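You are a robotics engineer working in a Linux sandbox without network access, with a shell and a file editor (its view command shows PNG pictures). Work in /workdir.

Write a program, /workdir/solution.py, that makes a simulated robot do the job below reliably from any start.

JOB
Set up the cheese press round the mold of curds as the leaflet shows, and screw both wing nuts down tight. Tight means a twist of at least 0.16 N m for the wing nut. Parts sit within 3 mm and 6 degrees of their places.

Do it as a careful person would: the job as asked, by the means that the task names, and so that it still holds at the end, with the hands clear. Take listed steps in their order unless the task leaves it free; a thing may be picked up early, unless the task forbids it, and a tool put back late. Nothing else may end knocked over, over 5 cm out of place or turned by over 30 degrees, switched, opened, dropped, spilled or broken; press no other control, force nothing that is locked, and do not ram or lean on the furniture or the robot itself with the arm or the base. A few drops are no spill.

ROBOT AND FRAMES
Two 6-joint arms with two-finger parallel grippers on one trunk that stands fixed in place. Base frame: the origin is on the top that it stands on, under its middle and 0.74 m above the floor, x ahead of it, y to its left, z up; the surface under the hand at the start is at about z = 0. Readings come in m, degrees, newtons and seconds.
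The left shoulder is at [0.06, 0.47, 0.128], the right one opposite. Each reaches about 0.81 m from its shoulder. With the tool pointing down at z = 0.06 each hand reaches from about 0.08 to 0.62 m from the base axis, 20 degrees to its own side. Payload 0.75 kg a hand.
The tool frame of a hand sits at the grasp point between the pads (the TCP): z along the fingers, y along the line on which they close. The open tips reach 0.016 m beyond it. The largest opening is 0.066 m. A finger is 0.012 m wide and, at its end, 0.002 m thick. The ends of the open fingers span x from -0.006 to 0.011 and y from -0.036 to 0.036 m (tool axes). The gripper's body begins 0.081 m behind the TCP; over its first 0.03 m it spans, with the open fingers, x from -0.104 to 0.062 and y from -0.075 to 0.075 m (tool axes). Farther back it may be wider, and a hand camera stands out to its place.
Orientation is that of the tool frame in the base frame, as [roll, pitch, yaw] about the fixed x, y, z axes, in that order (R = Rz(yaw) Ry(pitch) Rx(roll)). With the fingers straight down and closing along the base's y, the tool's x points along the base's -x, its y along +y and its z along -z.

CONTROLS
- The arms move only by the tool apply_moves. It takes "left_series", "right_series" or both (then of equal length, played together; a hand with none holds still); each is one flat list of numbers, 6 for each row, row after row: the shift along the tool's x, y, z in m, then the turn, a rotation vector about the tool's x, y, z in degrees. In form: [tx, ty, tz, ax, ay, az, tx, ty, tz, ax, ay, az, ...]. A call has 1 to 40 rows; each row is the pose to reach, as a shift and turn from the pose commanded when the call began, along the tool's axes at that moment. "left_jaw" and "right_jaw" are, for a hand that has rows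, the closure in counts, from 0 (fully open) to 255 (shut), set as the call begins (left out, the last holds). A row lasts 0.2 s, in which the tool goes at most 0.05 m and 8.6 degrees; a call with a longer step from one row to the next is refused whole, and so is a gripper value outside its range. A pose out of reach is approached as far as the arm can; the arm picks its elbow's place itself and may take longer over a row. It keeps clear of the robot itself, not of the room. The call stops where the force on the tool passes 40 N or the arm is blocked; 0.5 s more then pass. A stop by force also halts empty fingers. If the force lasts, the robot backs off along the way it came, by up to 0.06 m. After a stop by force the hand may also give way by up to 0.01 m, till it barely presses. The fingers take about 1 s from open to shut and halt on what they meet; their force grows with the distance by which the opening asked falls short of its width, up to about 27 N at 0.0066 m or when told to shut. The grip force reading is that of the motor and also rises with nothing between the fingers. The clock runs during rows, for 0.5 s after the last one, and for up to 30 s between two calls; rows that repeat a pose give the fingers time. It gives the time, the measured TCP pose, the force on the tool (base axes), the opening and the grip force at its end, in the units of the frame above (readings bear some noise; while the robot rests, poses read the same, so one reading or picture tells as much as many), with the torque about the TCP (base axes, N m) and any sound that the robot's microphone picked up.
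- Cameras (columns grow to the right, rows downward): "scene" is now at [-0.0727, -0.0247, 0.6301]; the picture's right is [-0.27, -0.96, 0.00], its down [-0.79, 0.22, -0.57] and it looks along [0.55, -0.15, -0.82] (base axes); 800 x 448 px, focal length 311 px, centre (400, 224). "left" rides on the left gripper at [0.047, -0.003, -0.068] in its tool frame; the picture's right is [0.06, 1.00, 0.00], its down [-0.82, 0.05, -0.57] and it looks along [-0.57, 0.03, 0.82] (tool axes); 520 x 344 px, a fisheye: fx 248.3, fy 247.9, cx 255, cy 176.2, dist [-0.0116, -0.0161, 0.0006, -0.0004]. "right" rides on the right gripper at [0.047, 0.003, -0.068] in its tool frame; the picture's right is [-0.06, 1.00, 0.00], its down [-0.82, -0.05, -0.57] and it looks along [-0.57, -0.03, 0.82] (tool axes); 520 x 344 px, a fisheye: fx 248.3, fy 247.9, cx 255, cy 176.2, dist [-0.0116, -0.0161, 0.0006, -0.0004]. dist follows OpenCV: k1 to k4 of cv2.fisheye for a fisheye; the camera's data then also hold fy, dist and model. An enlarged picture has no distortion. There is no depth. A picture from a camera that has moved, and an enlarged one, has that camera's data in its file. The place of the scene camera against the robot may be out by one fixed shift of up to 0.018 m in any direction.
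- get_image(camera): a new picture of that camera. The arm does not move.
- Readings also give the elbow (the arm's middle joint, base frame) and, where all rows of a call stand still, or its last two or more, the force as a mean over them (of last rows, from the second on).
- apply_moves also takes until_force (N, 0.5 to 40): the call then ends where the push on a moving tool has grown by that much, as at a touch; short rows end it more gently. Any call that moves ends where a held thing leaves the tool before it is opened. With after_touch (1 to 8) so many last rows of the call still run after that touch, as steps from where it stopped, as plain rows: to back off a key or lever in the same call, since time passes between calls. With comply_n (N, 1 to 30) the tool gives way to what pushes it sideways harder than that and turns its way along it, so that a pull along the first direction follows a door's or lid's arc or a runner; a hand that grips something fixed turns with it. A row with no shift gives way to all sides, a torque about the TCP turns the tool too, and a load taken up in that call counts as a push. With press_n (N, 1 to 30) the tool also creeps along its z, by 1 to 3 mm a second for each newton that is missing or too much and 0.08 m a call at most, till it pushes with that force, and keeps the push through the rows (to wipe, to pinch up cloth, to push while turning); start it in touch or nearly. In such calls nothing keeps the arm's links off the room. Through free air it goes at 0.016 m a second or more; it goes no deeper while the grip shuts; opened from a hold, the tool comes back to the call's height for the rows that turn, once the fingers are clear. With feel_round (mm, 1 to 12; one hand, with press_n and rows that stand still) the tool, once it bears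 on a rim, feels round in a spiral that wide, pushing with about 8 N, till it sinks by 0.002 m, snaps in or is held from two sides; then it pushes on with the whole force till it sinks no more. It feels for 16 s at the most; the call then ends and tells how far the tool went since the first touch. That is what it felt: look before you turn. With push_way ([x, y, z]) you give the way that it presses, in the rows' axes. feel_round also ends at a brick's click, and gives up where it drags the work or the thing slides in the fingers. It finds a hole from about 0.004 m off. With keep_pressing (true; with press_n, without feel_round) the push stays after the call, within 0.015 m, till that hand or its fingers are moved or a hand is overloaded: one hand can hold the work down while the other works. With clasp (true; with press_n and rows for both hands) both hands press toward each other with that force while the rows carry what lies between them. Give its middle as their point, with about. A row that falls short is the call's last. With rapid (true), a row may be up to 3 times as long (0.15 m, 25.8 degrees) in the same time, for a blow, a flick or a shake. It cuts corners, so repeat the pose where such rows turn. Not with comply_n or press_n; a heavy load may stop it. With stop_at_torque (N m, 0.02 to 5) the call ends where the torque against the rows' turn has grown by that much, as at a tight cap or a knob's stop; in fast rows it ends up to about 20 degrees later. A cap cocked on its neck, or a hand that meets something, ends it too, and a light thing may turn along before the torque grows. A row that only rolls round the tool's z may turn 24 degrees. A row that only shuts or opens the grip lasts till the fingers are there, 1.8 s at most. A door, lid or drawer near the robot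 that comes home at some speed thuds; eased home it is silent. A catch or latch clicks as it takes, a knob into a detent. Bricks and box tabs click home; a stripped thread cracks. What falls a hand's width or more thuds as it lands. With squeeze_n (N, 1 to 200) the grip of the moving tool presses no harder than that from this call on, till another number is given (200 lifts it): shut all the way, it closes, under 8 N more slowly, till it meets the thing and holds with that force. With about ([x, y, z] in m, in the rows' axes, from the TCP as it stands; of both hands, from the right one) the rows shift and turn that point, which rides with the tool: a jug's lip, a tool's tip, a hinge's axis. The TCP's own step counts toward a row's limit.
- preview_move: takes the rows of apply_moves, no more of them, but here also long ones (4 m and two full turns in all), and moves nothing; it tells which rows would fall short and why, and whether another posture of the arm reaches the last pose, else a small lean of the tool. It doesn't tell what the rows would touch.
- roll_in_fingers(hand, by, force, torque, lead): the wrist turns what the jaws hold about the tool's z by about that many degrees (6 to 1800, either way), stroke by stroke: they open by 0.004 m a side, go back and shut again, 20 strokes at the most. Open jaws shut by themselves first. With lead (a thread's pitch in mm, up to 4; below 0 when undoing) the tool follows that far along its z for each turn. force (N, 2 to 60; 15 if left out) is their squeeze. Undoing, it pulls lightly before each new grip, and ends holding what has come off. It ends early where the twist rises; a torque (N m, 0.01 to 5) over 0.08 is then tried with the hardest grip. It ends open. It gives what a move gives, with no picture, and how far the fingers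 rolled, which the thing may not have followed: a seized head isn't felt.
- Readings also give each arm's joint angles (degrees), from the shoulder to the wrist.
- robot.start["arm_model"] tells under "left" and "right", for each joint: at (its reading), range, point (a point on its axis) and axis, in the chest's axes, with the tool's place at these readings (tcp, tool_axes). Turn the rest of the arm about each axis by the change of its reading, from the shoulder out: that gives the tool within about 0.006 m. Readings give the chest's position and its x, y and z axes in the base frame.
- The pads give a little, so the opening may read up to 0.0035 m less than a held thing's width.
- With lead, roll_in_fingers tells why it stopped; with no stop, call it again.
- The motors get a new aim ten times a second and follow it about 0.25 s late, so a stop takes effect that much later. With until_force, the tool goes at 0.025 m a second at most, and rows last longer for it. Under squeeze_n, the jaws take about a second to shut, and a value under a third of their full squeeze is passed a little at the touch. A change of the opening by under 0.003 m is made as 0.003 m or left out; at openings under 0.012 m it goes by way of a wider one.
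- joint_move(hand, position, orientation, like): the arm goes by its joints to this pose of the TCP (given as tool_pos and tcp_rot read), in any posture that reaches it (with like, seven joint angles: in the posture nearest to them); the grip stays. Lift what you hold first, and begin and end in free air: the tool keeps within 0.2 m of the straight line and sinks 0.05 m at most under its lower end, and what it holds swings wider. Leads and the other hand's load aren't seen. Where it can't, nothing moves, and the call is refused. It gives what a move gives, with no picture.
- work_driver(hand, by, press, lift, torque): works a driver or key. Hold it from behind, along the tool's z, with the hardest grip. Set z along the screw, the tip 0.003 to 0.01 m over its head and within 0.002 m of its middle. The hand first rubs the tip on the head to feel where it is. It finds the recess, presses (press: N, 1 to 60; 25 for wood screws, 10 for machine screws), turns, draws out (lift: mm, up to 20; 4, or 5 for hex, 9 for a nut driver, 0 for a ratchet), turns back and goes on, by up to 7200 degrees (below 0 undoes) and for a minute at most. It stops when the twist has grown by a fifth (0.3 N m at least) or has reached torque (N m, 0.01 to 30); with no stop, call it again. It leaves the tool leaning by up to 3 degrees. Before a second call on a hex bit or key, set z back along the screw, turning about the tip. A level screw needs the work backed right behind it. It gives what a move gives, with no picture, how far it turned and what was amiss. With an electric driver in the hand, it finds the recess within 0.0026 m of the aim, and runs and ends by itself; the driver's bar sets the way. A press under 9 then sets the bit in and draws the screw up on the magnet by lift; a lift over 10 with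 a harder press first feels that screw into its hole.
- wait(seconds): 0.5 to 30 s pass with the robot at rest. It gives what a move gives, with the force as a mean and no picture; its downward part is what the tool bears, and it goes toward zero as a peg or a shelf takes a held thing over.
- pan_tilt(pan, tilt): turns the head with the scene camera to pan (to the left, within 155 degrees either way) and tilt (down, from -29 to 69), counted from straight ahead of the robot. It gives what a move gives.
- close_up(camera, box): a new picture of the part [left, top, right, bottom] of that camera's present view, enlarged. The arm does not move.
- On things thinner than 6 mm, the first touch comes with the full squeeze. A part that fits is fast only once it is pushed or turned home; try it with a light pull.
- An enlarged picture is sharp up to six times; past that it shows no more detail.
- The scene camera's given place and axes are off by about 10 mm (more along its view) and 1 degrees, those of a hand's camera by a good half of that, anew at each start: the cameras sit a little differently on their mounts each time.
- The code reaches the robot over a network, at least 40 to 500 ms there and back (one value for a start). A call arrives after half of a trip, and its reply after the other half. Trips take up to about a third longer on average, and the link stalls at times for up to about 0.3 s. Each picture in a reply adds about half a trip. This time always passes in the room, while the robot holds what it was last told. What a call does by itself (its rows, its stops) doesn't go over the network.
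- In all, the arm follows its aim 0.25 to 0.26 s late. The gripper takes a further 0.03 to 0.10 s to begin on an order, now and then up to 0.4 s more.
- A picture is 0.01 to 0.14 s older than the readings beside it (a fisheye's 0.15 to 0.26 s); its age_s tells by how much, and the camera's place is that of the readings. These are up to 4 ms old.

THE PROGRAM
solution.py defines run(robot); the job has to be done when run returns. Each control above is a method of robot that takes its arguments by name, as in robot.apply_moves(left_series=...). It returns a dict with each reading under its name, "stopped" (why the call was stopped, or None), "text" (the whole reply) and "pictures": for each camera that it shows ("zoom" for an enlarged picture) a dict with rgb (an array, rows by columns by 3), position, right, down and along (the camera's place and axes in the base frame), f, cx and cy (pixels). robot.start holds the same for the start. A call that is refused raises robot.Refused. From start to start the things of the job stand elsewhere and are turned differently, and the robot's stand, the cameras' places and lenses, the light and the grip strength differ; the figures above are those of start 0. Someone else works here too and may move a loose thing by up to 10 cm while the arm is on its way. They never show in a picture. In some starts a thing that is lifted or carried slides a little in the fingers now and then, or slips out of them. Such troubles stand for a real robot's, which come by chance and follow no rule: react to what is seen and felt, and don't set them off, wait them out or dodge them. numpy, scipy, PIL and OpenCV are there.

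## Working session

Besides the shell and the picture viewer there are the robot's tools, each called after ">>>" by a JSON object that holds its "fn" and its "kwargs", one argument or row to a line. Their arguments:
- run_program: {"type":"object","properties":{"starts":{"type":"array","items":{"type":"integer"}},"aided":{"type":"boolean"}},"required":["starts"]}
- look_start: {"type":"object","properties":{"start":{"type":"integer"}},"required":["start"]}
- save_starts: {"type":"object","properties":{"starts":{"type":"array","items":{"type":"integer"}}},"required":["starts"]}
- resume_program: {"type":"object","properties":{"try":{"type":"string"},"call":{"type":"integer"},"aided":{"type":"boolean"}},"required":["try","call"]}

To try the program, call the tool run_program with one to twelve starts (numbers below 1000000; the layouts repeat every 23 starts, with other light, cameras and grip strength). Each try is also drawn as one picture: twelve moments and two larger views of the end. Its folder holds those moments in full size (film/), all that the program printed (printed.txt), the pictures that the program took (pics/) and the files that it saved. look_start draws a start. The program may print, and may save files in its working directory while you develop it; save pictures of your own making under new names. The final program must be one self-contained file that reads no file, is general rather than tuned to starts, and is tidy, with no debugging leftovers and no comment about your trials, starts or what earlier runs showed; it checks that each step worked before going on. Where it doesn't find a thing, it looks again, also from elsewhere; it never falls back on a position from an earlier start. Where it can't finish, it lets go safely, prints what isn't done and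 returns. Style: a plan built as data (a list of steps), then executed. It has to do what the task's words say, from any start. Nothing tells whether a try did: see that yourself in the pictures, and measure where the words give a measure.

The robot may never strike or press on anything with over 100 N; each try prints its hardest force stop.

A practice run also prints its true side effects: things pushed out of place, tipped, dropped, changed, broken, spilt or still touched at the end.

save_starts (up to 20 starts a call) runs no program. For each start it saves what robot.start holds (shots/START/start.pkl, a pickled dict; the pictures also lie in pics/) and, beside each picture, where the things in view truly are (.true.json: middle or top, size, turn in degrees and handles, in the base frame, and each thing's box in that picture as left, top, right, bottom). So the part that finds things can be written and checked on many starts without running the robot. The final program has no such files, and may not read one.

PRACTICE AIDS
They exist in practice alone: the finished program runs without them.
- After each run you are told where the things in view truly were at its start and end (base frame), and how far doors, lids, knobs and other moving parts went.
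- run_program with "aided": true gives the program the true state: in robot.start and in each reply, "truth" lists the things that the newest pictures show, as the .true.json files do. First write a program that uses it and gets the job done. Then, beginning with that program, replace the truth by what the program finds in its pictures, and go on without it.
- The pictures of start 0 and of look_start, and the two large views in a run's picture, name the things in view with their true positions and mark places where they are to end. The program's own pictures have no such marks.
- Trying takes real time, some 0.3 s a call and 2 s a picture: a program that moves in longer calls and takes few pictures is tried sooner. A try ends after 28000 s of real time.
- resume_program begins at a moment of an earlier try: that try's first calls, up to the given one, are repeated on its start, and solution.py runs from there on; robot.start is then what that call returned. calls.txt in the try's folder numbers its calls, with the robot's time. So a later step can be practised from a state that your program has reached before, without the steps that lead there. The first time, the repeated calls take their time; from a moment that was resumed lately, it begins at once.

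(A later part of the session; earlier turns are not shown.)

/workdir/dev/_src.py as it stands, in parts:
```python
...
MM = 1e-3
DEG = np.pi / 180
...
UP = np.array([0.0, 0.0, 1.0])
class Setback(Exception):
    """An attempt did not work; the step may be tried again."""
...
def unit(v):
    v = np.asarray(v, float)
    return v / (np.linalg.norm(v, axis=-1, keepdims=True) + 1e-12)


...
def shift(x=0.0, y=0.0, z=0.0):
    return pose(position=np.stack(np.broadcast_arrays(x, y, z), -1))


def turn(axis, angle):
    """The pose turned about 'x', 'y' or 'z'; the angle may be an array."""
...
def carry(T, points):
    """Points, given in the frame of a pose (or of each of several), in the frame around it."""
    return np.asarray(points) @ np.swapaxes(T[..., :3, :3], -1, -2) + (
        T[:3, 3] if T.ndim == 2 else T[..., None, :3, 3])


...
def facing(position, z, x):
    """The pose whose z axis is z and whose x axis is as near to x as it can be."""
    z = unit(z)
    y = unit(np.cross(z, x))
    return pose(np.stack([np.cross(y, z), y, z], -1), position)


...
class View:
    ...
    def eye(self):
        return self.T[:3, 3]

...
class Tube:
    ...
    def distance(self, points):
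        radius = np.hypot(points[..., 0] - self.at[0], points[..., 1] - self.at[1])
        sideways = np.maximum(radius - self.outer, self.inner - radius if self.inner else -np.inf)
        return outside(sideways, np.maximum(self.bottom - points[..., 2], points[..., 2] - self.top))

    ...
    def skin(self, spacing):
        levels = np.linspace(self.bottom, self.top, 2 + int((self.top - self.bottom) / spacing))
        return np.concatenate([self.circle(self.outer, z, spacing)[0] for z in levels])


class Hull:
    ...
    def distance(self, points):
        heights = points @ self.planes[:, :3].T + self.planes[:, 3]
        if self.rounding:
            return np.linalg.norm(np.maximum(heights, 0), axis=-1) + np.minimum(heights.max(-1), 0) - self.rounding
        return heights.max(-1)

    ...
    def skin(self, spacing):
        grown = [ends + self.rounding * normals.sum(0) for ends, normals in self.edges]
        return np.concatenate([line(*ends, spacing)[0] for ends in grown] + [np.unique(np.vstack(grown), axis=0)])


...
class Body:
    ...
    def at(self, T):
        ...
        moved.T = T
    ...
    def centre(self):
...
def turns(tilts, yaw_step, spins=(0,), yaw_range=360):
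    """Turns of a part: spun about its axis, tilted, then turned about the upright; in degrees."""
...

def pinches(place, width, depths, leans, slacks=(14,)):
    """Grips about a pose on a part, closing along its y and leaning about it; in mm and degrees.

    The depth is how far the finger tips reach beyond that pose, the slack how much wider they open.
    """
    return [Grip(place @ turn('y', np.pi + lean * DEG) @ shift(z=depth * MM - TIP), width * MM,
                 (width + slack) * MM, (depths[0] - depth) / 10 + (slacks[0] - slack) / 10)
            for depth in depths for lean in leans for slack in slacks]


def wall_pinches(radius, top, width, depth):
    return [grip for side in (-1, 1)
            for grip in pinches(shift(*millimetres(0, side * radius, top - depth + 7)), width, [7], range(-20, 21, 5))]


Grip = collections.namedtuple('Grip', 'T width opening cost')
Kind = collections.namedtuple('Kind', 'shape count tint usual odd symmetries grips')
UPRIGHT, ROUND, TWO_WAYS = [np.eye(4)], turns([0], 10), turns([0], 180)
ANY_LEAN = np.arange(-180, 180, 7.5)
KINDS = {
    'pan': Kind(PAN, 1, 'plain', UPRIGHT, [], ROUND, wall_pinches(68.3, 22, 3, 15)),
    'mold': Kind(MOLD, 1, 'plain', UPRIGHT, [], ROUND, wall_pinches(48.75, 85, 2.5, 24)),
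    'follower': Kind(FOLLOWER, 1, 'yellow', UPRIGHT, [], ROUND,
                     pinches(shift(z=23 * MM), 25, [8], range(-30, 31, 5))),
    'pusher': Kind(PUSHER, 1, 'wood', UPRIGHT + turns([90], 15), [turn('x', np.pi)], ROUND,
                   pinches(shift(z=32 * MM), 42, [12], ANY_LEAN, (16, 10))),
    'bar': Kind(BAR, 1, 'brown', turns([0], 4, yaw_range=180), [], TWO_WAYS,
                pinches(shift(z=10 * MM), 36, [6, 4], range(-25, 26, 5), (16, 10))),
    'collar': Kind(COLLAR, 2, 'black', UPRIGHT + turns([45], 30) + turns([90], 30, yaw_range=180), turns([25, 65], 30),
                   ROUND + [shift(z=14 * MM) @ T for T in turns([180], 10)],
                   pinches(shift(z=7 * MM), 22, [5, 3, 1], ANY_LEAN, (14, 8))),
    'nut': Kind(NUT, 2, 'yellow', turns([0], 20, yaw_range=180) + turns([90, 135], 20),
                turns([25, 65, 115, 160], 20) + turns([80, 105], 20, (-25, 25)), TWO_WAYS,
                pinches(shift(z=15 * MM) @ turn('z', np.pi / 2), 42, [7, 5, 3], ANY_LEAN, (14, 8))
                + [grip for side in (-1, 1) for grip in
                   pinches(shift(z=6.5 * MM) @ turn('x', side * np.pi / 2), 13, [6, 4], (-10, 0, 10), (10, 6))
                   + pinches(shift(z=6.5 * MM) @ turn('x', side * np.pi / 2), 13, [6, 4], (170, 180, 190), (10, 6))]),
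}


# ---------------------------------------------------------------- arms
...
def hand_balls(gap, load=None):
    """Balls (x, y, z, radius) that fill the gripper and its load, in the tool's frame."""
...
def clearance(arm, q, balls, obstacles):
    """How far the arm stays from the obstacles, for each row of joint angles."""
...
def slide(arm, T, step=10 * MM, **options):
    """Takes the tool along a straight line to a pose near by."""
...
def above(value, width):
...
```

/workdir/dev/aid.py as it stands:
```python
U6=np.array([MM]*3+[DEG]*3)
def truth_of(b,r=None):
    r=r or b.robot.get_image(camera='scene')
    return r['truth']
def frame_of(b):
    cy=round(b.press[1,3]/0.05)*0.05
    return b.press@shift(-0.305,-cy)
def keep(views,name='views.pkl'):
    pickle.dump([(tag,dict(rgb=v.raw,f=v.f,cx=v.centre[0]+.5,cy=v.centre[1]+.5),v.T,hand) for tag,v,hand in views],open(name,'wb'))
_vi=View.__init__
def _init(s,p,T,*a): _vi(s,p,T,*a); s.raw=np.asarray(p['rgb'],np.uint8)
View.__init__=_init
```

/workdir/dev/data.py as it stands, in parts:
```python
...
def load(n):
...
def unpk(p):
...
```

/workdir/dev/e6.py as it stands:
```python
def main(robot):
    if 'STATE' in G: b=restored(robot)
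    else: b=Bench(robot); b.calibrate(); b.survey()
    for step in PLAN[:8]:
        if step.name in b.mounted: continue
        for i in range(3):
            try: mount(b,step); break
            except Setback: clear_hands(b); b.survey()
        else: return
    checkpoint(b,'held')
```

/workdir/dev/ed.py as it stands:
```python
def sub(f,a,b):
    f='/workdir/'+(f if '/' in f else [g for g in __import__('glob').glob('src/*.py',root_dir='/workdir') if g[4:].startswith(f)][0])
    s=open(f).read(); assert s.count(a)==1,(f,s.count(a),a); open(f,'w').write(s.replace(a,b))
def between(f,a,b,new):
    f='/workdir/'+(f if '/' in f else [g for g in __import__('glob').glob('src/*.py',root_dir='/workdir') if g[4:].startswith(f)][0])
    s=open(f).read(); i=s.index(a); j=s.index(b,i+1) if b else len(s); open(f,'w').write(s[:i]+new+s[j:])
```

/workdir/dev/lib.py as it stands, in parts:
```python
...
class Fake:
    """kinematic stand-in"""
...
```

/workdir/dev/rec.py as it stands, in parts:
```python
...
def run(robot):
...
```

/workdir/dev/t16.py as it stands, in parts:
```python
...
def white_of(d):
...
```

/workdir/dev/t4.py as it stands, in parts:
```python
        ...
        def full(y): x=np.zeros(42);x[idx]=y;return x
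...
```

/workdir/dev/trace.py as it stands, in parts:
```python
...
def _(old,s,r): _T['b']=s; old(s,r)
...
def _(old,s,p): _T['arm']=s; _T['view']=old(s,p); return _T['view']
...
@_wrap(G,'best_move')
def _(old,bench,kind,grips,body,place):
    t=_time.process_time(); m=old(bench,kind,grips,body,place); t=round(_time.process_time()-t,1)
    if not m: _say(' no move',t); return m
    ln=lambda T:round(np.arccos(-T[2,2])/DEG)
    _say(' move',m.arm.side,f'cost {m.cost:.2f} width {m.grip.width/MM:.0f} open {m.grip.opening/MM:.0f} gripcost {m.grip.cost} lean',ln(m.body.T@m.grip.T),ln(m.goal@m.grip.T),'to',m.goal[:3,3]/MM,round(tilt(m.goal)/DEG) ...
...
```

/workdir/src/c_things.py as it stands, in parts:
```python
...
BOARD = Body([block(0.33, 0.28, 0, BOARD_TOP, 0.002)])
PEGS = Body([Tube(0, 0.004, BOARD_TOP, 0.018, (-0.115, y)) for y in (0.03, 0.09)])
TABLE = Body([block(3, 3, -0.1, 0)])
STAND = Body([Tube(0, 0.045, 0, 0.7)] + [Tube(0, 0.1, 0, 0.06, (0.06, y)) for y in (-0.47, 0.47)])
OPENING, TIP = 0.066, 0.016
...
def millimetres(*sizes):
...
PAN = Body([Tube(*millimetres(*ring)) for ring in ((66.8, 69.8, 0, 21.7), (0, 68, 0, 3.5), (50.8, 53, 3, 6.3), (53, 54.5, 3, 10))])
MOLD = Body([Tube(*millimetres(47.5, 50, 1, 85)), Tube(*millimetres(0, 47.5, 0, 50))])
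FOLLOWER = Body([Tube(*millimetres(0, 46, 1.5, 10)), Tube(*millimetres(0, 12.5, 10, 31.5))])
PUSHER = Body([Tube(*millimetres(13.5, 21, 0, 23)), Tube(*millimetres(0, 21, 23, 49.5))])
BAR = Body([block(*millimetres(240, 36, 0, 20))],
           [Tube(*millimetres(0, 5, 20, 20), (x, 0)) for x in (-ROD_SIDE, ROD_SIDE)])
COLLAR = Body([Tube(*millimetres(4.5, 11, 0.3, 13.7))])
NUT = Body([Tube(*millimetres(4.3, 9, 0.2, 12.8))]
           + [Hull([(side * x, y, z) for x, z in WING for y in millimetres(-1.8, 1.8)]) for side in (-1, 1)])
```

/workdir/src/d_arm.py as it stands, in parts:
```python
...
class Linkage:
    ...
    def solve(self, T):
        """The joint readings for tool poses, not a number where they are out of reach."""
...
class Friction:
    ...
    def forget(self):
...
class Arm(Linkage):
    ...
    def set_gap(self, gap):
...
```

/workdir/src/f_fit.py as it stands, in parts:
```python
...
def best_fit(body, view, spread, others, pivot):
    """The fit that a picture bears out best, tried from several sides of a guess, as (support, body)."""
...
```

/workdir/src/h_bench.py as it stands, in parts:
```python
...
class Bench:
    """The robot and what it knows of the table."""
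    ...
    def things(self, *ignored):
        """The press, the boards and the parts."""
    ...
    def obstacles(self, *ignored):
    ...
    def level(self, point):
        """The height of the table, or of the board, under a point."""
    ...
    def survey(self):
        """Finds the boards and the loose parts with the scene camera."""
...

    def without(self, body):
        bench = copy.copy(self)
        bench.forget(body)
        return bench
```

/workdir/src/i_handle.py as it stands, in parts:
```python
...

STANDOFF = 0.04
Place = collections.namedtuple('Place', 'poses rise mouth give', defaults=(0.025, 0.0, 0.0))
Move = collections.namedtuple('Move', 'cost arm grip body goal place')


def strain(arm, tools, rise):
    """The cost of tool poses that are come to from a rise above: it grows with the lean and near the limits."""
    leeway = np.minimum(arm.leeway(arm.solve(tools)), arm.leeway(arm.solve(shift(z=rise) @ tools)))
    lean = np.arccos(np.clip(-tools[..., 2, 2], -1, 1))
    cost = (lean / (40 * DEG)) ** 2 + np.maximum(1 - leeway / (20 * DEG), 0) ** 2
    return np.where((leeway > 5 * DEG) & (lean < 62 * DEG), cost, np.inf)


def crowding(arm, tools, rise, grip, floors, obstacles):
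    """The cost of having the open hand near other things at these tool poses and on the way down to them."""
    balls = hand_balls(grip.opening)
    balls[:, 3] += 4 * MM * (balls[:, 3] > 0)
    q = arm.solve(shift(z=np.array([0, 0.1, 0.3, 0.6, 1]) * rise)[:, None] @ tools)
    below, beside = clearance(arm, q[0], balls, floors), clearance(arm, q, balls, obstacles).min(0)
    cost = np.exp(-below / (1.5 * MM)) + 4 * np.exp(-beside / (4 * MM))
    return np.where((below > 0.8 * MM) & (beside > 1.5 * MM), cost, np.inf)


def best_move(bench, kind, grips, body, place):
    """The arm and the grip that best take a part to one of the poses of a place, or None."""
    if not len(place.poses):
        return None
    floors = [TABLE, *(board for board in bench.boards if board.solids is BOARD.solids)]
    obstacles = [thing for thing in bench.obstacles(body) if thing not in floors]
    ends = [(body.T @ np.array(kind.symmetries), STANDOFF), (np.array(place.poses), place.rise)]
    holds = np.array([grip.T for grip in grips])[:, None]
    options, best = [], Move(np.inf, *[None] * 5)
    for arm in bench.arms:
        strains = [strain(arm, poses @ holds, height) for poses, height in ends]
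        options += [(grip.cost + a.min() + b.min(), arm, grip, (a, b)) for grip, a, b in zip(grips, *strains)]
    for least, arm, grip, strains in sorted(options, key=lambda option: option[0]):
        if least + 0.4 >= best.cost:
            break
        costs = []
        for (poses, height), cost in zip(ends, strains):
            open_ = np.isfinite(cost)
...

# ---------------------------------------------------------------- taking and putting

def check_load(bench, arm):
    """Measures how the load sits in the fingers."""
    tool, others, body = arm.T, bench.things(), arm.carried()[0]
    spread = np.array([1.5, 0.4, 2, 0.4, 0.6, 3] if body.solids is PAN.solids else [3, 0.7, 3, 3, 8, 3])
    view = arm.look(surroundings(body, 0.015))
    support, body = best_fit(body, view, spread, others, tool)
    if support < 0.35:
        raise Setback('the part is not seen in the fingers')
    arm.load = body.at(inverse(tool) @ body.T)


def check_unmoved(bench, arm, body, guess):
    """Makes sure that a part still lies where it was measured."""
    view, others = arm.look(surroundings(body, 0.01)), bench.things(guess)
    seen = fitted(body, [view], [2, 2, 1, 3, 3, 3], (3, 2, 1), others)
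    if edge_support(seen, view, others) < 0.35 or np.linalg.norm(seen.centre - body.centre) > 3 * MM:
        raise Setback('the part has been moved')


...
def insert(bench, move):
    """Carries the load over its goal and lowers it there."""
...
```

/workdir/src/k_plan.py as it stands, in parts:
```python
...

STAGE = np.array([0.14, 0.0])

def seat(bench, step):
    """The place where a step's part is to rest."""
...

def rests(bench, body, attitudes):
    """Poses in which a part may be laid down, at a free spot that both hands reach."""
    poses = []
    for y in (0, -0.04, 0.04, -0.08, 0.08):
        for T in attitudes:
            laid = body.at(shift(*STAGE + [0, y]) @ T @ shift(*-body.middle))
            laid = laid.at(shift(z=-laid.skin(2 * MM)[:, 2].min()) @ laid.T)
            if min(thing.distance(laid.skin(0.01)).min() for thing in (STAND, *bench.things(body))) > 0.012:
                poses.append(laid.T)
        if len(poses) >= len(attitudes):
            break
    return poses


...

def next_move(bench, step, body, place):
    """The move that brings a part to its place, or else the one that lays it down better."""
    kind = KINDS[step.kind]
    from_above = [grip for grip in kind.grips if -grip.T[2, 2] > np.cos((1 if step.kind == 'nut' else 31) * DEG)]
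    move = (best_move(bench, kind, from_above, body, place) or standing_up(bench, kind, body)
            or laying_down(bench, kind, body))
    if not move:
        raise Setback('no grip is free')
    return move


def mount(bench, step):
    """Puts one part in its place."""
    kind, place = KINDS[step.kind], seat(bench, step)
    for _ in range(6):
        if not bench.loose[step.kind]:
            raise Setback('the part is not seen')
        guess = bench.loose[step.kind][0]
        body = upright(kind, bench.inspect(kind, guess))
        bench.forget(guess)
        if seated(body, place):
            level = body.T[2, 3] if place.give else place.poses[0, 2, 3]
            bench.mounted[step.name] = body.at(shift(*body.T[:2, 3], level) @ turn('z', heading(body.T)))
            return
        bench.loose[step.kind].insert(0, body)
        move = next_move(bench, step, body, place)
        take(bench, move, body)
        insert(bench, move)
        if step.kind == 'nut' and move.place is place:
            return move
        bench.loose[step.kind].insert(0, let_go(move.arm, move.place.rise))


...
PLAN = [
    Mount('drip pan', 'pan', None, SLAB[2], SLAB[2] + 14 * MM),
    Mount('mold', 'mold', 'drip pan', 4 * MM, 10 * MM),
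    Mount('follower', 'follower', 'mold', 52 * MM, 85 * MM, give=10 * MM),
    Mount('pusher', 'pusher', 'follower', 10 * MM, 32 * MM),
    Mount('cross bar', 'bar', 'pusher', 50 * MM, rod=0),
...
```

```bash
cd /workdir; grep -v "no move" runs/019_start4/printed.txt | head -62 | cut -c1-170
```

```text
[1] STEP pusher t 342.7 342.7
[6]  seen pusher 0.85 [ 392.38 -429.52   34.32] tilt 0.4 roll -0 err [ 0.54 -0.43 -0.68]
[6]  move right cost 0.40 width 42 open 58 gripcost 0.0 lean 0 0 to [302.56   1.27  98.43] 0 0.1 s
[12] SETBACK the part has been moved
[12]    err [ 21.33 -53.34  -0.68]
[16] survey 9 s {'pusher': [[371, -377, 35]], 'bar': [[451, -304, 20]], 'collar': [[247, -256, 17], [166, -267, 7]], 'nut': [[244, -437, 19], [218, -351, 19]]}
[16] STEP pusher t 342.7 369.1
[20]  seen pusher 0.91 [ 371.3  -377.13   34.16] tilt 0.1 roll 0 err [ 0.3  -1.11 -0.84]
[20]  move right cost 0.37 width 42 open 58 gripcost 0.0 lean 0 0 to [302.56   1.27  98.43] 0 0.1 s
[28]   held pusher 0.87 [-0.1  0.2  0.   0.  -0.1  0. ] gap 40.8 err [-0.08 -0.96 -0.63]
[34]   held pusher 0.88 [ 0.2  0.   0.3  0.  -0.2  0. ] gap 40.8 err [ 0.14 -1.29 -0.71]
[44]   lowered [302.7   1.8 124. ] -> [303.4   1.5  98.3] left -0.1 [3.7, 7.5, 0.9] err [-0.7  -1.01 -0.91]
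[51]  seen pusher 0.95 [303.76   1.32 123.01] tilt 0.2 roll 0 err [-0.4  -0.86 -0.99]
[51] STEP cross bar t 342.7 433.0
[55]  seen bar 0.92 [ 451.37 -304.76   19.  ] tilt 0.5 roll 0 err [ 0.14 -0.49 -1.  ]
[55]  move right cost 1.35 width 36 open 52 gripcost 0.2 lean 10 10 to [302.16   1.19 148.43] 0 0.3 s
[63]   align 4 calls [ 0.1 -0.7 -0.5 -0.1  0.1 -0.1]
[67]   held bar 0.96 [-1.6 -0.4 -0.2 -0.1  0.2 -0.1] gap 35.2 err [ 0.15  1.28 -0.61]
[71]   held bar 0.95 [ 0.5  0.1  2.1 -0.   0.3 -0.2] gap 35.2 err [-0.2   0.96 -0.89]
[88]   lowered [302.1   1.  194.6] -> [302.5   2.2 148.2] left -0.3 [2.1, 4.4, 9.6] err [-0.63  0.91 -0.84]
[95]  seen bar 0.84 [302.77   1.11 159.63] tilt 0.5 roll -0 err [-0.39 -0.08  0.63]
[95] STEP right collar t 342.7 500.8
[99]  seen collar 0.86 [ 247.44 -255.85   17.38] tilt 0.7 roll -0 err [ 0.07 -0.21  0.38]
[99]  move right cost 1.49 width 22 open 36 gripcost 0.4 lean 1 0 to [301.85 -98.81 168.43] 0 2.2 s
[109]   held collar 0.82 [-0.1  0.8  0.9  0.8 -0.6 -0. ] gap 20.8 err [ 0.75  0.26 -1.1 ]
[113]   held collar 0.82 [-1.6 -0.1  0.6 -0.1  4.2  0. ] gap 20.8 err [ 0.4   0.83 -1.63]
[119]   align 6 calls [ 1.1  0.3 -0.1 -0.   0.   0.2]
[128]   lowered [303.  -98.5 194.9] -> [302.4 -97.8 166.5] left -2.0 [0.3, 0.4, 2.1] err [ 0.5   0.95 -1.53]
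[135]  seen collar 0.91 [302.07 -98.29 175.45] tilt 0.3 roll -0 err [ 0.21 -0.48 -0.55]
[135] STEP left collar t 342.7 568.5
[140]  seen collar 0.93 [ 166.39 -267.71    7.13] tilt 0.5 roll 0 err [ 0.06 -0.32  0.13]
[140]  move right cost 3.82 width 22 open 36 gripcost 0.4 lean 29 30 to [302.47 101.19 168.43] 0 0.5 s
[149]   held collar 0.87 [-0.2  0.4  0.4  0.2  0.7  1. ] gap 20.8 err [ 0.26 -0.52 -0.77]
[155]   held collar 0.89 [-0.1  0.   0.   0.1  0.   0.1] gap 20.0 err [-0.06 -0.75 -0.55]
[164]   lowered [302.8 101.4 194.3] -> [302.9 101.  166.6] left -1.8 [2.5, 5.9, 2.4] err [-0.59 -0.21 -0.37]
[172]  seen collar 0.90 [301.94 101.33 175.09] tilt 0.8 roll -1 err [-0.54 -0.86 -0.91]
[172] STEP right wing nut t 639.7 627.0
[177]  seen nut 0.81 [ 244.18 -438.92   18.25] tilt 92.3 roll 18 err [-0.63 -0.28 -0.75]
[177]  move right cost 3.12 width 13 open 23 gripcost 0.2 lean 28 10 to [140.   11.5   9. ] 90 0.5 s
[177]  move right cost 0.84 width 13 open 23 gripcost 0.2 lean 8 10 to [131.87   8.13   9.  ] 90 0.1 s
[177]  move right cost 1.42 width 13 open 23 gripcost 0.2 lean 8 10 to [128.5   0.    9. ] 90 0.3 s
[177]  move right cost 1.08 width 13 open 23 gripcost 0.2 lean 18 0 to [131.87  -8.13   9.  ] 90 0.2 s
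[177]  move right cost 2.23 width 13 open 23 gripcost 0.2 lean 8 10 to [140.  -11.5   9. ] 90 0.4 s
[177]  move right cost 0.95 width 13 open 23 gripcost 0.2 lean 18 0 to [148.13  -8.13   9.  ] 90 0.1 s
[177]  move right cost 0.81 width 13 open 23 gripcost 0.2 lean 8 10 to [151.5  -0.    9. ] 90 0.1 s
[177]  move right cost 0.74 width 13 open 23 gripcost 0.2 lean 8 10 to [148.13   8.13   9.  ] 90 0.1 s
[177] SETBACK no grip is free
[181] survey 2 s {'nut': [[243, -438, 19], [218, -352, 19]]}
[181] STEP right wing nut t 648.2 679.6
[185]  seen nut 0.76 [ 244.41 -439.06   18.07] tilt 93.2 roll 18 err [-0.39 -0.43 -0.93]
[185]  move right cost 3.25 width 13 open 23 gripcost 0.2 lean 28 10 to [140.   11.5   9. ] 90 0.5 s
[185]  move right cost 0.87 width 13 open 23 gripcost 0.2 lean 8 10 to [131.87   8.13   9.  ] 90 0.1 s
[185]  move right cost 1.46 width 13 open 23 gripcost 0.2 lean 8 10 to [128.5   0.    9. ] 90 0.3 s
[185]  move right cost 1.10 width 13 open 23 gripcost 0.2 lean 18 0 to [131.87  -8.13   9.  ] 90 0.2 s
[185]  move right cost 2.24 width 13 open 23 gripcost 0.2 lean 8 10 to [140.  -11.5   9. ] 90 0.4 s
[185]  move right cost 0.97 width 13 open 23 gripcost 0.2 lean 18 0 to [148.13  -8.13   9.  ] 90 0.1 s
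[185]  move right cost 0.81 width 13 open 23 gripcost 0.2 lean 8 10 to [151.5  -0.    9. ] 90 0.1 s
[185]  move right cost 0.77 width 13 open 23 gripcost 0.2 lean 8 10 to [148.13   8.13   9.  ] 90 0.1 s
[185] SETBACK no grip is free
[189] survey 2 s {'nut': [[243, -438, 19], [218, -352, 19]]}
[189] STEP right wing nut t 648.2 710.1
[193]  seen nut 0.75 [ 244.46 -438.69   18.68] tilt 89.1 roll 20 err [-0.35 -0.05 -0.32]
```

```bash
cd /workdir; cat > dev/off.py <<'E'
from data import *
def restore(run,name,n=None):
    S=pickle.loads(pickle.load(open(f'/workdir/runs/{run}/states.pkl','rb'))[name]); f=Fake(n or int(run.split('start')[1])%20)
    b=Bench(f); b.__dict__.update(S['rest'])
    b.boards=[unpk(p) for p in S['boards']]; b.loose={k:[KINDS[k].shape.at(T) for T in v] for k,v in S['loose'].items()}; b.mounted={k:unpk(p) for k,p in S['mounted'].items()}
    for a,(d,fr,g,l) in zip(b.arms,S['arms']): a.__dict__.update({k:v for k,v in d.items() if k!='lens'})
    return b
E
cat > /tmp/t.py <<'E'
import sys; sys.path.insert(0,'/workdir/dev')
from off import *
for n in range(20):
    t=load(n)['truth']
    print(n,[(x['tilt'],round((x['foot_top_z'][1]-x['foot_top_z'][0])*1e3),round(x['centre'][2]*1e3)) for x in t if 'nut' in x['name']],end='; ')
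print()
b=restore('019_start4','right wing nut'); K=KINDS['nut']; body=b.loose['nut'][0]
floors=[TABLE,*b.boards[:2]]; obs=[o for o in b.obstacles(body) if o not in floors]
R=np.array(rests(b,body,turns([0],15))); print(len(R),R[0][:3,3])
for g in K.grips:
    if abs(g.width-.042)>1e-4 or g.opening>.051: continue
    lean=np.degrees(np.arctan2(g.T[1,2],-g.T[2,2]))
    if 28<lean<62 and abs(g.cost-.8)<.01:
        for a in b.arms:
            T=R@g.T; s=strain(a,T,.025); ok=np.isfinite(s)
            if not ok.any(): print(round(lean),a.side,'none'); continue
            balls=hand_balls(g.opening); balls[:,3]+=4*MM*(balls[:,3]>0); q=a.solve(T[ok])
            print(round(lean),a.side,s[ok].round(1),(clearance(a,q,balls,floors)/MM).round()[:1],(clearance(a,q,balls,obs)/MM).round())
E
python3 /tmp/t.py
```

```text
0 [(90, 18, 9), (88, 32, 9)]; 1 [(90, 18, 19), (90, 18, 19)]; 2 [(90, 18, 19), (78, 22, 11)]; 3 [(90, 18, 9), (90, 31, 9)]; 4 [(90, 31, 19), (90, 31, 19)]; 5 [(90, 18, 19), (90, 31, 19)]; 6 [(90, 18, 9), (90, 18, 9)]; 7 [(90, 18, 19), (90, 18, 9)]; 8 [(90, 31, 19), (90, 31, 9)]; 9 [(90, 18, 19), (90, 18, 19)]; 10 [(90, 18, 9), (90, 31, 9)]; 11 [(0, 23, 11), (90, 18, 9)]; 12 [(90, 18, 9), (90, 31, 19)]; 13 [(90, 31, 9), (90, 18, 19)]; 14 [(143, 29, 10), (131, 28, 9)]; 15 [(90, 31, 19), (90, 18, 19)]; 16 [(90, 18, 19), (90, 18, 9)]; 17 [(90, 18, 19), (90, 18, 9)]; 18 [(90, 31, 9), (0, 23, 11)]; 19 [(71, 42, 12), (90, 31, 19)]; 
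24 [ 0.14  0.   -0.  ]
60 left [2.6 2.3 2.2 2.2 2.2 2.2 2.2 2.6 2.3 2.2 2.2 2.2 2.2 2.3 2.5] [-8.] [-53. -55. -55. -47. -26.  -8.  -2.  11.  -3. -28. -49. -58. -89. -58. -66.]
60 right [2.3 2.2 2.2 2.2 2.2 2.3 2.6 2.5 2.3 2.2 2.2 2.2 2.2 2.2 2.7] [-8.] [ -2.  -8. -26. -50. -53. -55. -55. -66. -58. -89. -58. -49. -28.  -3.  25.]
53 left [1.8 1.7 1.7 1.7 1.7 1.7 1.8 1.9 1.7 1.7 1.7 1.7 1.7 1.8 2.3] [5.] [-49. -59. -49. -49. -27.  -4.   9.  -5. -28. -44. -56. -78. -67. -75. -55.]
53 right [1.8 1.7 1.7 1.7 1.7 1.7 1.8 2.3 1.8 1.7 1.7 1.7 1.7 1.7 1.9] [5.] [  8.  -4. -28. -49. -49. -59. -49. -55. -74. -67. -78. -56. -44. -28.  -5.]
45 left [1.5 1.3 1.3 1.3 1.3 1.3 1.3 1.5 1.7 1.3 1.3 1.3 1.3 1.3 1.3 1.4] [6.] [-39. -53. -58. -53. -38. -14.   5.  13.  -6. -27. -37. -60. -90. -81. -67. -43.]
45 right [1.5 1.3 1.3 1.3 1.3 1.3 1.3 1.5 1.4 1.3 1.3 1.3 1.3 1.3 1.3 1.7] [6.] [ 13.   5. -15. -39. -53. -58. -53. -38. -44. -67. -81. -90. -60. -37. -27.  -6.]
38 left [1.2 0.9 0.9 0.9 0.9 0.9 0.9 0.9 1.1 1.3 0.9 0.9 0.9 0.9 0.9 0.9 0.9 1.1] [7.] [ -8. -21. -33. -38. -33. -20.  -8.   8.  21.  -5. -24. -29. -62. -87. -66. -50. -32. -11.]
38 right [1.2 0.9 0.9 0.9 0.9 0.9 0.9 0.9 1.1 1.1 0.9 0.9 0.9 0.9 0.9 0.9 0.9 1.4] [7.] [ 21.   9.  -8. -21. -33. -38. -33. -20.  -8. -12. -32. -50. -66. -87. -62. -29. -24.  -5.]
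30 left [0.7 0.6 0.6 0.6 0.6 0.6 0.6 0.6 0.6 0.6 1.  1.  0.7 0.6 0.6 0.6 0.6 0.6 0.6 0.6 0.6 0.6] [7.] [ 10.  -2.  -1. -11. -15. -11.  -0.  -2.   9.  24.  24.   9.  -6. -19. -27. -52. -64. -52. -33. -20.  -6.   9.]
30 right [1.  0.7 0.6 0.6 0.6 0.6 0.6 0.6 0.6 0.6 0.9 1.  0.6 0.6 0.6 0.6 0.6 0.6 0.6 0.6 0.6 0.7 1.1] [7.] [ 24.  25.  10.  -2.  -1. -11. -15. -11.  -0.  -2.   9.  24.   9.  -6. -20. -33. -52. -65. -52. -27. -19.  -6.   9.]
```

```bash
cd /workdir; python3 - <<'E'
import sys; sys.path.insert(0,'/workdir/dev')
from ed import *
between('c_zkinds',"def pinches(",None,'''def pinches(place, width, depths, leans, slacks=(14,)):
    """Grips about a pose on a part, closing along its y and leaning about it; in mm and degrees.

    The depth is how far the finger tips reach beyond that pose, the slack how much wider they open.
    """
    return [Grip(place @ turn('y', np.pi + lean * DEG) @ shift(z=depth * MM - TIP), width * MM,
                 (width + slack) * MM, (depths[0] - depth) / 10 + (slacks[0] - slack) / 10)
            for depth in depths for lean in leans for slack in slacks]


def wall_pinches(radius, top, width, depth):
    return [grip for side in (-1, 1)
            for grip in pinches(shift(*millimetres(0, side * radius, top - depth + 7)), width, [7], range(-20, 21, 5))]


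def scoops(roll):
    """Grips on the wings of a nut that lies rolled onto one of them: the finger tips go right down to the table."""
    grips = []
    for side, lean in itertools.product((-90, 90), np.arange(-52.5, 53, 7.5)):
        depth = (7.5 - 6.5 * abs(np.sin(lean * DEG))) / np.cos(lean * DEG)
        grips += pinches(WING_TIPS @ turn('z', roll * DEG), 41, [depth], [side + lean], (14, 8))
    return [grip._replace(cost=grip.cost + 0.3, sink=2 * MM) for grip in grips]


# A kind of part has: its shape and number, its tint, the turns in which it usually or seldom lies, the
# turns that leave it alike, how far it may shift in the fingers, and grips to mount it and to turn it over.
Kind = collections.namedtuple('Kind', 'shape count tint usual odd symmetries play grips turning')
Grip = collections.namedtuple('Grip', 'T width opening cost sink', defaults=(0.0,))
UPRIGHT, ROUND, TWO_WAYS = [np.eye(4)], turns([0], 10), turns([0], 180)
SOME_LEAN, ANY_LEAN = np.arange(-30, 31, 7.5), np.arange(-180, 180, 7.5)
WING_TIPS = shift(z=15 * MM) @ turn('z', np.pi / 2)
PLAY = (3, 0.7, 3, 3, 8, 3)
KINDS = {
    'pan': Kind(PAN, 1, 'plain', UPRIGHT, [], ROUND, (1.5, 0.4, 2, 0.4, 0.6, 3), wall_pinches(68.3, 22, 3, 15), []),
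    'mold': Kind(MOLD, 1, 'plain', UPRIGHT, [], ROUND, PLAY, wall_pinches(48.75, 85, 3, 24), []),
    'follower': Kind(FOLLOWER, 1, 'yellow', UPRIGHT, [], ROUND, PLAY, pinches(shift(z=23 * MM), 25, [8], SOME_LEAN), []),
    'pusher': Kind(PUSHER, 1, 'wood', UPRIGHT + turns([90], 15), [turn('x', np.pi)], ROUND, PLAY,
                   pinches(shift(z=32 * MM), 42, [12], SOME_LEAN, (16, 10)),
                   pinches(shift(z=28 * MM), 42, [10], ANY_LEAN, (16, 10))),
    'bar': Kind(BAR, 1, 'brown', turns([0], 4, yaw_range=180), [], TWO_WAYS, PLAY,
                pinches(shift(z=10 * MM), 36, [6, 4], range(-25, 26, 5), (16, 10)), []),
    'collar': Kind(COLLAR, 2, 'black', UPRIGHT + turns([45], 30) + turns([90], 30, yaw_range=180), turns([25, 65], 30),
                   ROUND + [shift(z=14 * MM) @ T for T in turns([180], 10)], PLAY,
                   pinches(shift(z=7 * MM), 22, [5, 3, 1], SOME_LEAN, (14, 8)),
                   pinches(shift(z=7 * MM), 22, [5, 3, 1], ANY_LEAN, (14, 8))),
    'nut': Kind(NUT, 2, 'yellow', turns([0], 20, yaw_range=180) + turns([90, 135], 20),
                turns([25, 65, 115, 160], 20) + turns([90], 20, (-20, 20)), TWO_WAYS, (3, 1, 3, 9, 9, 9),
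                pinches(WING_TIPS, 42, [7, 5], [0], (14, 8)),
                pinches(WING_TIPS, 42, [7, 5, 3], ANY_LEAN, (14, 8)) + scoops(-20) + scoops(20)
                + [grip for side in (-1, 1) for grip in pinches(
                    shift(z=6.5 * MM) @ turn('x', side * np.pi / 2), 13, [6, 4], (-20, -10, 0, 10, 20, 160, 170, 180, 190, 200), (10, 6))]),
}


def kind_of(body):
    return next(kind for kind in KINDS.values() if kind.shape.solids is body.solids)
''')
between('i_handle',"STANDOFF = 0.04","# ---------------------------------------------------------------- taking",'''STANDOFF = 0.04
STEEPEST = 60 * DEG

# A place has: the poses in which a part may rest there, the rise above them from which it comes down, the
# height of the mouth of its guide, and how much higher or lower than that it may come to rest.
Place = collections.namedtuple('Place', 'poses rise mouth give', defaults=(0.025, 0.0, 0.0))
Move = collections.namedtuple('Move', 'cost arm grip body goal place')


def strain(arm, tools, rise):
    """The cost of tool poses that are come to from a rise above: it grows with the lean and near the limits."""
    leeway = np.minimum(arm.leeway(arm.solve(tools)), arm.leeway(arm.solve(shift(z=rise) @ tools)))
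    lean = np.arccos(np.clip(-tools[..., 2, 2], -1, 1))
    cost = (lean / (40 * DEG)) ** 2 + np.maximum(1 - leeway / (20 * DEG), 0) ** 2
    return np.where((leeway > 5 * DEG) & (lean < STEEPEST), cost, np.inf)


def crowding(bench, arm, grip, body, tools, rise):
    """The cost of having the open hand near other things than a body, at tool poses and on the way down to them."""
    floors = [TABLE, *(board for board in bench.boards if board.solids is BOARD.solids)]
    obstacles = [thing for thing in bench.obstacles(body) if thing not in floors]
    balls = hand_balls(grip.opening)
    balls[:, 3] += 4 * MM * (balls[:, 3] > 0)
    q = arm.solve(shift(z=np.array([0, 0.1, 0.3, 0.6, 1]) * rise)[:, None] @ tools)
    below, beside = clearance(arm, q[0], balls, floors) + grip.sink, clearance(arm, q, balls, obstacles).min(0)
    cost = np.exp(-below / (1.5 * MM)) + 4 * np.exp(-beside / (4 * MM))
    return np.where((below > 0.8 * MM) & (beside > 1.5 * MM), cost, np.inf)


def add_crowding(bench, arm, grip, body, poses, rise, strains):
    """The whole cost of a grip on a part in those of some poses that may be the best; the others cost endlessly much."""
    costs, order = np.full(len(poses), np.inf), np.argsort(strains)[:np.isfinite(strains).sum()]
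    for batch in np.array_split(order, 1 + len(order) // 40):
        if strains[batch[0]] + 0.2 > costs.min():
            break
        costs[batch] = strains[batch] + crowding(bench, arm, grip, body, poses[batch] @ grip.T, rise)
    return costs


def best_move(bench, grips, body, place):
    """The arm and the grip that best take a part to one of the poses of a place, or None."""
    if not len(place.poses):
        return None
    ends = [(body.T @ np.array(kind_of(body).symmetries), STANDOFF), (np.array(place.poses), place.rise)]
    options, best = [], Move(np.inf, *[None] * 5)
    for grip, arm in itertools.product(grips, bench.arms):
        if all((poses[:, 2] @ grip.T[:, 2]).min() < -np.cos(STEEPEST) for poses, _ in ends):
            a, b = (strain(arm, poses @ grip.T, rise) for poses, rise in ends)
            options.append((grip.cost + a.min() + b.min(), arm, grip, a, b))
    for least, arm, grip, a, b in sorted(options, key=lambda option: option[0]):
        if least + 0.4 >= best.cost:
            break
        a = add_crowding(bench, arm, grip, body, *ends[0], a)
        if grip.cost + a.min() + b.min() + 0.2 >= best.cost:
            continue
        b = add_crowding(bench, arm, grip, body, *ends[1], b)
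        starts, stops = (np.nan_to_num(arm.solve(poses @ grip.T)) for poses, _ in ends)
        total = (grip.cost + a[:, None] + b + 0.1 * np.linalg.norm(starts[:, None] - stops, axis=-1)
                 + 0.03 * np.linalg.norm(starts - arm.q, axis=-1)[:, None])
        i, j = np.unravel_index(total.argmin(), total.shape)
        if total[i, j] < best.cost:
            best = Move(total[i, j], arm, grip, body.at(ends[0][0][i]), ends[1][0][j], place)
    return best if best.arm else None


''')
sub('i_handle',"""    spread = np.array([1.5, 0.4, 2, 0.4, 0.6, 3] if body.solids is PAN.solids else [3, 0.7, 3, 3, 8, 3])
""","")
sub('i_handle',"best_fit(body, view, spread, others, tool)","best_fit(body, view, np.array(kind_of(body).play), others, tool)")
sub('i_handle',"""        check_unmoved(bench, arm, body, guess)
    arm.set_gap(0)""","""        check_unmoved(bench, arm, body, guess)
    if grip.sink:
        slide(arm, shift(z=-grip.sink) @ tool, free=False)
    arm.set_gap(0)""")
sub('k_plan',"STAGE = np.array([0.14, 0.0])","""SPOTS = [(0.14, 0.0)] + [(x, y * side) for side in (-1, 1) for x, y in (
    (0.14, 0.04), (0.14, 0.08), (0.15, 0.13), (0.27, 0.27), (0.38, 0.3), (0.3, 0.37), (0.37, 0.41))]""")
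between('k_plan',"def rests(","def mount(",'''def serves(arm, T):
    """Whether an arm reaches a pose from straight above."""
    return np.isfinite(strain(arm, T @ np.array(turns([180], 90)), STANDOFF).min())


def rests(bench, body, attitudes, spots):
    """Poses in which a part may be laid down at those of some spots that are level and free."""
    others = [STAND, *(thing for thing in bench.things(body) if thing.solids is not BOARD.solids)]
    size, poses = np.linalg.norm(body.half), []
    laid = [T @ shift(*-body.middle) for T in attitudes]
    laid = [shift(z=-body.at(T).skin(2 * MM)[:, 2].min()) @ T for T in laid]
    for spot in np.array(spots):
        levels = {bench.level(spot + (size + 8 * MM) * T[:2, 0]) for T in turns([0], 45)}
        middle = np.array([*spot, max(levels)])
        if len(levels) == 1 and min(other.distance(middle[None], 0.2)[0] for other in others) > size + 0.01:
            poses += [shift(*middle) @ T for T in laid]
    return np.array(poses).reshape(-1, 4, 4)


def easily_stood_up(bench, body, poses):
    """Those of some lying poses from which a hand can well take a part at half a right angle."""
    costs = np.full(len(poses), np.inf)
    halfway = [grip for grip in kind_of(body).turning if abs(grip.T[2, 2] + np.cos(45 * DEG)) < 0.01 and not grip.sink]
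    for arm, grip in itertools.product(bench.arms, halfway):
        for tools in (poses @ grip.T, poses @ turn('z', np.pi) @ grip.T):
            cost = grip.cost + strain(arm, tools, STANDOFF)
            better = cost < costs
            if better.any():
                cost[better] += crowding(bench, arm, grip, body, tools[better], STANDOFF)
                costs = np.minimum(costs, cost)
    return poses[costs < costs.min(initial=9) + 0.8]


def next_move(bench, body, place):
    """The move that brings a part to its place, or else stands it up within reach of that, or lays it better."""
    kind, grips = kind_of(body), kind_of(body).turning or kind_of(body).grips
    arms = [arm for arm in bench.arms if serves(arm, shift(z=0.01) @ place.poses[0])] or bench.arms
    handy = [spot for spot in SPOTS if any(serves(arm, shift(*spot)) for arm in arms)]
    move = best_move(bench, kind.grips, body, place)
    move = move or best_move(bench, grips, body, Place(rests(bench, body, turns([0], 15), handy)))
    if kind.turning and (not move or (move.place is not place and move.cost > 6)):
        lying = easily_stood_up(bench, body, rests(bench, body, turns([90], 15), SPOTS))
        move = best_move(bench, grips, body, Place(lying)) or move
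    if not move:
        bench.mistaken.append(body)
        raise Setback('no grip is free')
    return move


''')
sub('k_plan',"next_move(bench, step, body, place)","next_move(bench, body, place)")
sub('dev/trace.py',"def _(old,bench,kind,grips,body,place)","def _(old,bench,grips,body,place)")
sub('dev/trace.py',"m=old(bench,kind,grips,body,place)","m=old(bench,grips,body,place)")
sub('h_bench','''
    def without(self, body):
        bench = copy.copy(self)
        bench.forget(body)
        return bench
''','')
E
cat > dev/t21.py <<'E'
# offline planning test: which moves would be made
from data import *
from t16 import white_of
import os
def bench_for(n):
    d=load(n); b=Bench(Fake(n)); b.press=d['press']; b.white=white_of(d); b.park=lambda *a:None
    b.look=lambda P: d['left' if P[:,1].mean()>0 else 'right']
    f=f'/tmp/sv{n}.pkl'
    if not os.path.exists(f):
        b.survey(); pickle.dump(([x.T for x in b.boards],{k:[x.T for x in v] for k,v in b.loose.items()}),open(f,'wb'))
    Bs,L=pickle.load(open(f,'rb')); b.boards=[s.at(T) for s,T in zip((BOARD,BOARD,PEGS),Bs)]; b.loose={k:[KINDS[k].shape.at(T) for T in v] for k,v in L.items()}
    for a in b.arms: a.shoulder=d['F']@a.shoulder
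    return b,d
if __name__=='__main__':
  for n in map(int,sys.argv[1:]):
    b,d=bench_for(n); out=[]; t0=time.time()
    ln=lambda T:round(np.arccos(-T[2,2])/DEG)
    for st in PLAN[:9]:
        body=b.loose[st.kind][0]; s=st.kind[:3]+':'; place=seat(b,st); b.forget(body)
        if st.kind=='nut':
            t=min((t for t in d['truth'] if 'nut' in t['name']),key=lambda t:np.linalg.norm(carry(d['F'],t['centre'])-body.centre))
            if t['tilt']>85 and t['tilt']<95:
                ax=unit(body.T[:3,2]*[1,1,0]); T=facing(body.centre,ax,np.cross(ax,UP))@turn('z',20*DEG*(t['foot_top_z'][1]-t['foot_top_z'][0]>.03))@shift(*-body.middle); body=body.at(T)
        low=min(th.distance(body.skin(.002)).min() for th in (TABLE,*b.boards[:2]))
        body=body.at(shift(z=-low)@body.T); b.loose[st.kind].insert(0,body)
        for i in range(4):
            try: m=next_move(b,body,place)
            except Setback: s+='FAIL'; break
            s+=f"{m.arm.side[0].upper()}{ln(m.body.T@m.grip.T)}/{ln(m.goal@m.grip.T)}{'h' if abs(m.grip.width-.013)<1e-4 else 's' if m.grip.sink else ''}({m.cost:.1f})"
            b.forget(body); body=body.at(m.goal)
            if m.place is place: break
            s+='@%d,%d '%tuple(body.centre[:2]*100)
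            b.loose[st.kind].insert(0,body)
        b.forget(body); b.mounted[st.name]=body.at(place.poses[0]); out.append(s)
    print(n,' | '.join(out),round(time.time()-t0),'s',flush=True)
E
cd dev; (OMP_NUM_THREADS=1 timeout 570 python3 t21.py 0 1 2 3 4 5 6 7 8 9 > /tmp/a.txt 2>&1 &  OMP_NUM_THREADS=1 timeout 570 python3 t21.py 10 11 12 13 14 15 16 17 18 19 > /tmp/b.txt 2>&1; wait); cat /tmp/a.txt /tmp/b.txt
```

```text
0 pan:L1/0(0.9) | mol:L1/0(0.2) | fol:R0/0(0.2) | pus:R1/0(0.3) | bar:R1/0(0.9) | col:R0/0(1.5) | col:R37/30(5.4) | nut:R45/45(3.5)@38,-30 R0/0(0.2) | nut:FAIL 10 s
1 pan:L1/0(0.9) | mol:L1/0(0.2) | fol:R0/0(0.3) | pus:R0/0(0.4) | bar:R1/0(0.9) | col:R0/0(1.6) | col:R15/15(2.8) | nut:R42/52s(4.5)@30,-37 R0/0(0.2) | nut:R38/52(3.7)@14,-8 L0/0(0.2) 7 s
2 pan:L3/0(0.9) | mol:L1/0(0.1) | fol:R15/15(0.6) | pus:R14/15(0.7) | bar:R20/20(1.7) | col:R0/0(1.5) | col:R28/15(1.3)@14,-8 L0/0(1.4) | nut:R45/45(5.2)@27,-27 R0/0(0.2) | nut:FAIL 15 s
3 pan:L1/0(0.9) | mol:L1/0(0.1) | fol:R15/15(0.6) | pus:R15/15(0.7) | bar:R21/20(1.6) | col:R0/0(1.6) | col:R46/45(4.8)@14,4 L0/0(1.5) | nut:R38/52(3.5)@27,-27 R0/0(0.2) | nut:R38/52s(3.5)@14,-8 L0/0(0.2) 11 s
4 pan:L1/0(1.0) | mol:L1/0(0.2) | fol:R0/0(0.2) | pus:R0/0(0.4) | bar:R10/10(1.1) | col:R0/0(1.5) | col:R29/30(3.9) | nut:R38/52s(3.5)@30,-37 R0/0(0.2) | nut:R45/45s(3.3)@14,-8 L0/0(0.2) 5 s
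5 pan:L0/0(0.9) | mol:L1/0(0.2) | fol:R1/0(0.2) | pus:R46/45(3.0)@38,-30 R0/0(0.3) | bar:R0/0(1.0) | col:R0/0(1.5) | col:R15/15(2.8) | nut:R10/10h(0.8)@38,-30 R45/45(3.5)@38,-30 R0/0(0.2) | nut:R0/0h(0.4)@30,-37 R45/45(3.6)@14,-4 L0/0(0.2) 18 s
6 pan:L2/0(0.9) | mol:L0/0(0.2) | fol:R0/0(0.2) | pus:R1/0(0.3) | bar:R1/0(0.9) | col:R0/0(1.5) | col:R15/15(2.8) | nut:R45/45(5.2)@14,-8 R0/0(0.2) | nut:R0/0h(0.4)@38,-30 R38/52(3.7)@14,-8 L0/0(0.2) 12 s
7 pan:L0/0(0.9) | mol:L1/0(0.2) | fol:R15/15(0.6) | pus:R15/15(0.7) | bar:R20/20(1.6) | col:R0/0(1.5) | col:R0/0(0.6)@14,-4 L0/0(1.4) | nut:R0/0h(0.4)@15,-13 R45/45(4.0)@27,-27 R0/0(0.2) | nut:R0/0h(0.4)@15,-13 R45/45(3.8)@14,-8 L0/0(0.2) 16 s
8 pan:L1/0(0.9) | mol:L1/0(0.2) | fol:R1/0(0.2) | pus:R0/0(0.3) | bar:R1/0(0.9) | col:R0/0(1.5) | col:R15/15(2.9) | nut:R10/10h(0.7)@38,-30 R45/45(3.4)@38,-30 R0/0(0.2) | nut:R10/10h(0.8)@38,-30 R38/52(3.6)@14,-8 L0/0(0.2) 14 s
9 pan:L0/0(0.9) | mol:L1/0(0.2) | fol:R0/0(0.3) | pus:R8/7(0.5) | bar:R1/0(0.9) | col:R0/0(1.6) | col:L37/7(2.7) | nut:R45/45(3.5)@38,-30 R0/0(0.2) | nut:R45/45(3.5)@14,-8 L0/0(0.2) 9 s
10 pan:L0/0(0.9) | mol:L1/0(0.2) | fol:R0/0(0.2) | pus:R0/0(0.4) | bar:R10/10(1.1) | col:R1/0(1.5) | col:L30/30(3.8) | nut:R38/52(3.6)@38,-30 R0/0(0.2) | nut:R10/10h(0.7)@27,-27 R38/52(3.9)@14,-8 L0/0(0.2) 11 s
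11 pan:L0/0(0.9) | mol:L0/0(0.1) | fol:R0/0(0.3) | pus:R1/0(0.4) | bar:R10/10(1.1) | col:R1/0(1.5) | col:L23/22(3.2) | nut:R0/0h(0.4)@15,-13 R45/45(4.2)@38,-30 R0/0(0.2) | nut:R1/0(0.4)@14,-4 L0/0(0.2) 11 s
12 pan:L0/0(0.9) | mol:L1/0(0.1) | fol:R15/15(0.7) | pus:R15/15(0.7) | bar:R20/20(1.7) | col:R0/0(1.7) | col:R43/45(3.9)@14,-8 L0/0(1.5) | nut:R53/38s(4.1)@38,-30 R0/0(0.2) | nut:R38/52(3.6)@14,-8 L0/0(0.2) 10 s
13 pan:L1/0(0.9) | mol:L1/0(0.2) | fol:R0/0(0.2) | pus:R0/0(0.3) | bar:R1/0(0.9) | col:R1/0(1.5) | col:R15/15(2.8) | nut:R45/45(3.4)@38,-30 R0/0(0.2) | nut:R38/52s(3.3)@14,-8 L0/0(0.2) 6 s
14 pan:L0/0(0.9) | mol:L1/0(0.2) | fol:R0/0(0.2) | pus:R1/0(0.3) | bar:R1/0(0.9) | col:R0/0(1.5) | col:R15/15(2.8) | nut:R45/0h(2.4)@38,-30 R38/52(3.5)@38,-30 R0/0(0.2) | nut:R46/0h(2.2)@15,-13 R38/52(3.7)@14,-8 L0/0(0.2) 17 s
15 pan:L1/0(0.9) | mol:L1/0(0.1) | fol:R0/0(0.3) | pus:R0/0(0.3) | bar:R11/10(1.1) | col:R1/0(1.5) | col:R30/30(3.9) | nut:R0/0h(0.4)@27,-27 R38/52(4.1)@38,-30 R0/0(0.2) | nut:R45/45s(3.3)@14,-8 L0/0(0.2) 11 s
16 pan:L1/0(0.9) | mol:L1/0(0.2) | fol:R0/0(0.2) | pus:FAIL | bar:R3/0(1.3) | col:R0/0(1.5) | col:R15/15(2.8) | nut:FAIL | nut:R0/0h(0.4)@38,-30 R45/45(4.1)@14,-8 L0/0(0.2) 16 s
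17 pan:L1/0(0.9) | mol:L1/0(0.1) | fol:R15/15(0.6) | pus:R39/52(3.1)@14,-8 L0/0(0.2) | bar:R20/20(1.6) | col:R23/22(5.2) | col:R29/15(1.4)@14,-8 L0/0(1.4) | nut:R0/0h(0.4)@27,-27 R38/52(3.6)@30,-37 R0/0(0.3) | nut:R45/45(3.6)@14,-8 L0/0(0.2) 15 s
18 pan:L0/0(0.9) | mol:L1/0(0.1) | fol:R15/15(0.6) | pus:R14/15(0.7) | bar:R21/20(1.6) | col:R1/0(1.5) | col:R0/0(0.5)@14,-8 L0/0(1.5) | nut:R1/0(0.3) | nut:R10/10h(1.1)@27,-27 R45/45(3.5)@14,-8 L0/0(0.2) 11 s
19 pan:L0/0(0.9) | mol:L1/0(0.1) | fol:R15/15(0.6) | pus:R41/52(3.9)@14,-8 L0/0(0.3) | bar:R21/20(1.6) | col:R0/0(1.5) | col:R0/0(0.6)@14,-4 L0/0(1.4) | nut:R10/10h(0.7)@14,-8 R45/45(3.7)@38,-30 R0/0(0.2) | nut:FAIL 16 s
```

```bash
cd /workdir; python3 dev/build.py "019_start4:right wing nut" dev/aid.py dev/trace.py dev/e6.py; wc -l runs/019_start4/calls.txt; sed -n '1,2p;180,183p' runs/019_start4/calls.txt; tail -10 runs/019_start4/calls.txt
```

```text
resume at call 369
1612 lines
377 runs/019_start4/calls.txt
1 5.9 s apply_moves
2 7.1 s apply_moves
180 341.3 s close_up
181 342.7 s wait
182 345.3 s apply_moves
183 349.5 s apply_moves
368 710.4 s close_up
369 710.8 s close_up
370 716.3 s apply_moves
371 716.6 s close_up
372 718.8 s apply_moves
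373 719.1 s close_up
374 736.2 s apply_moves
375 739.7 s apply_moves
376 740.0 s close_up
377 740.5 s close_up
```

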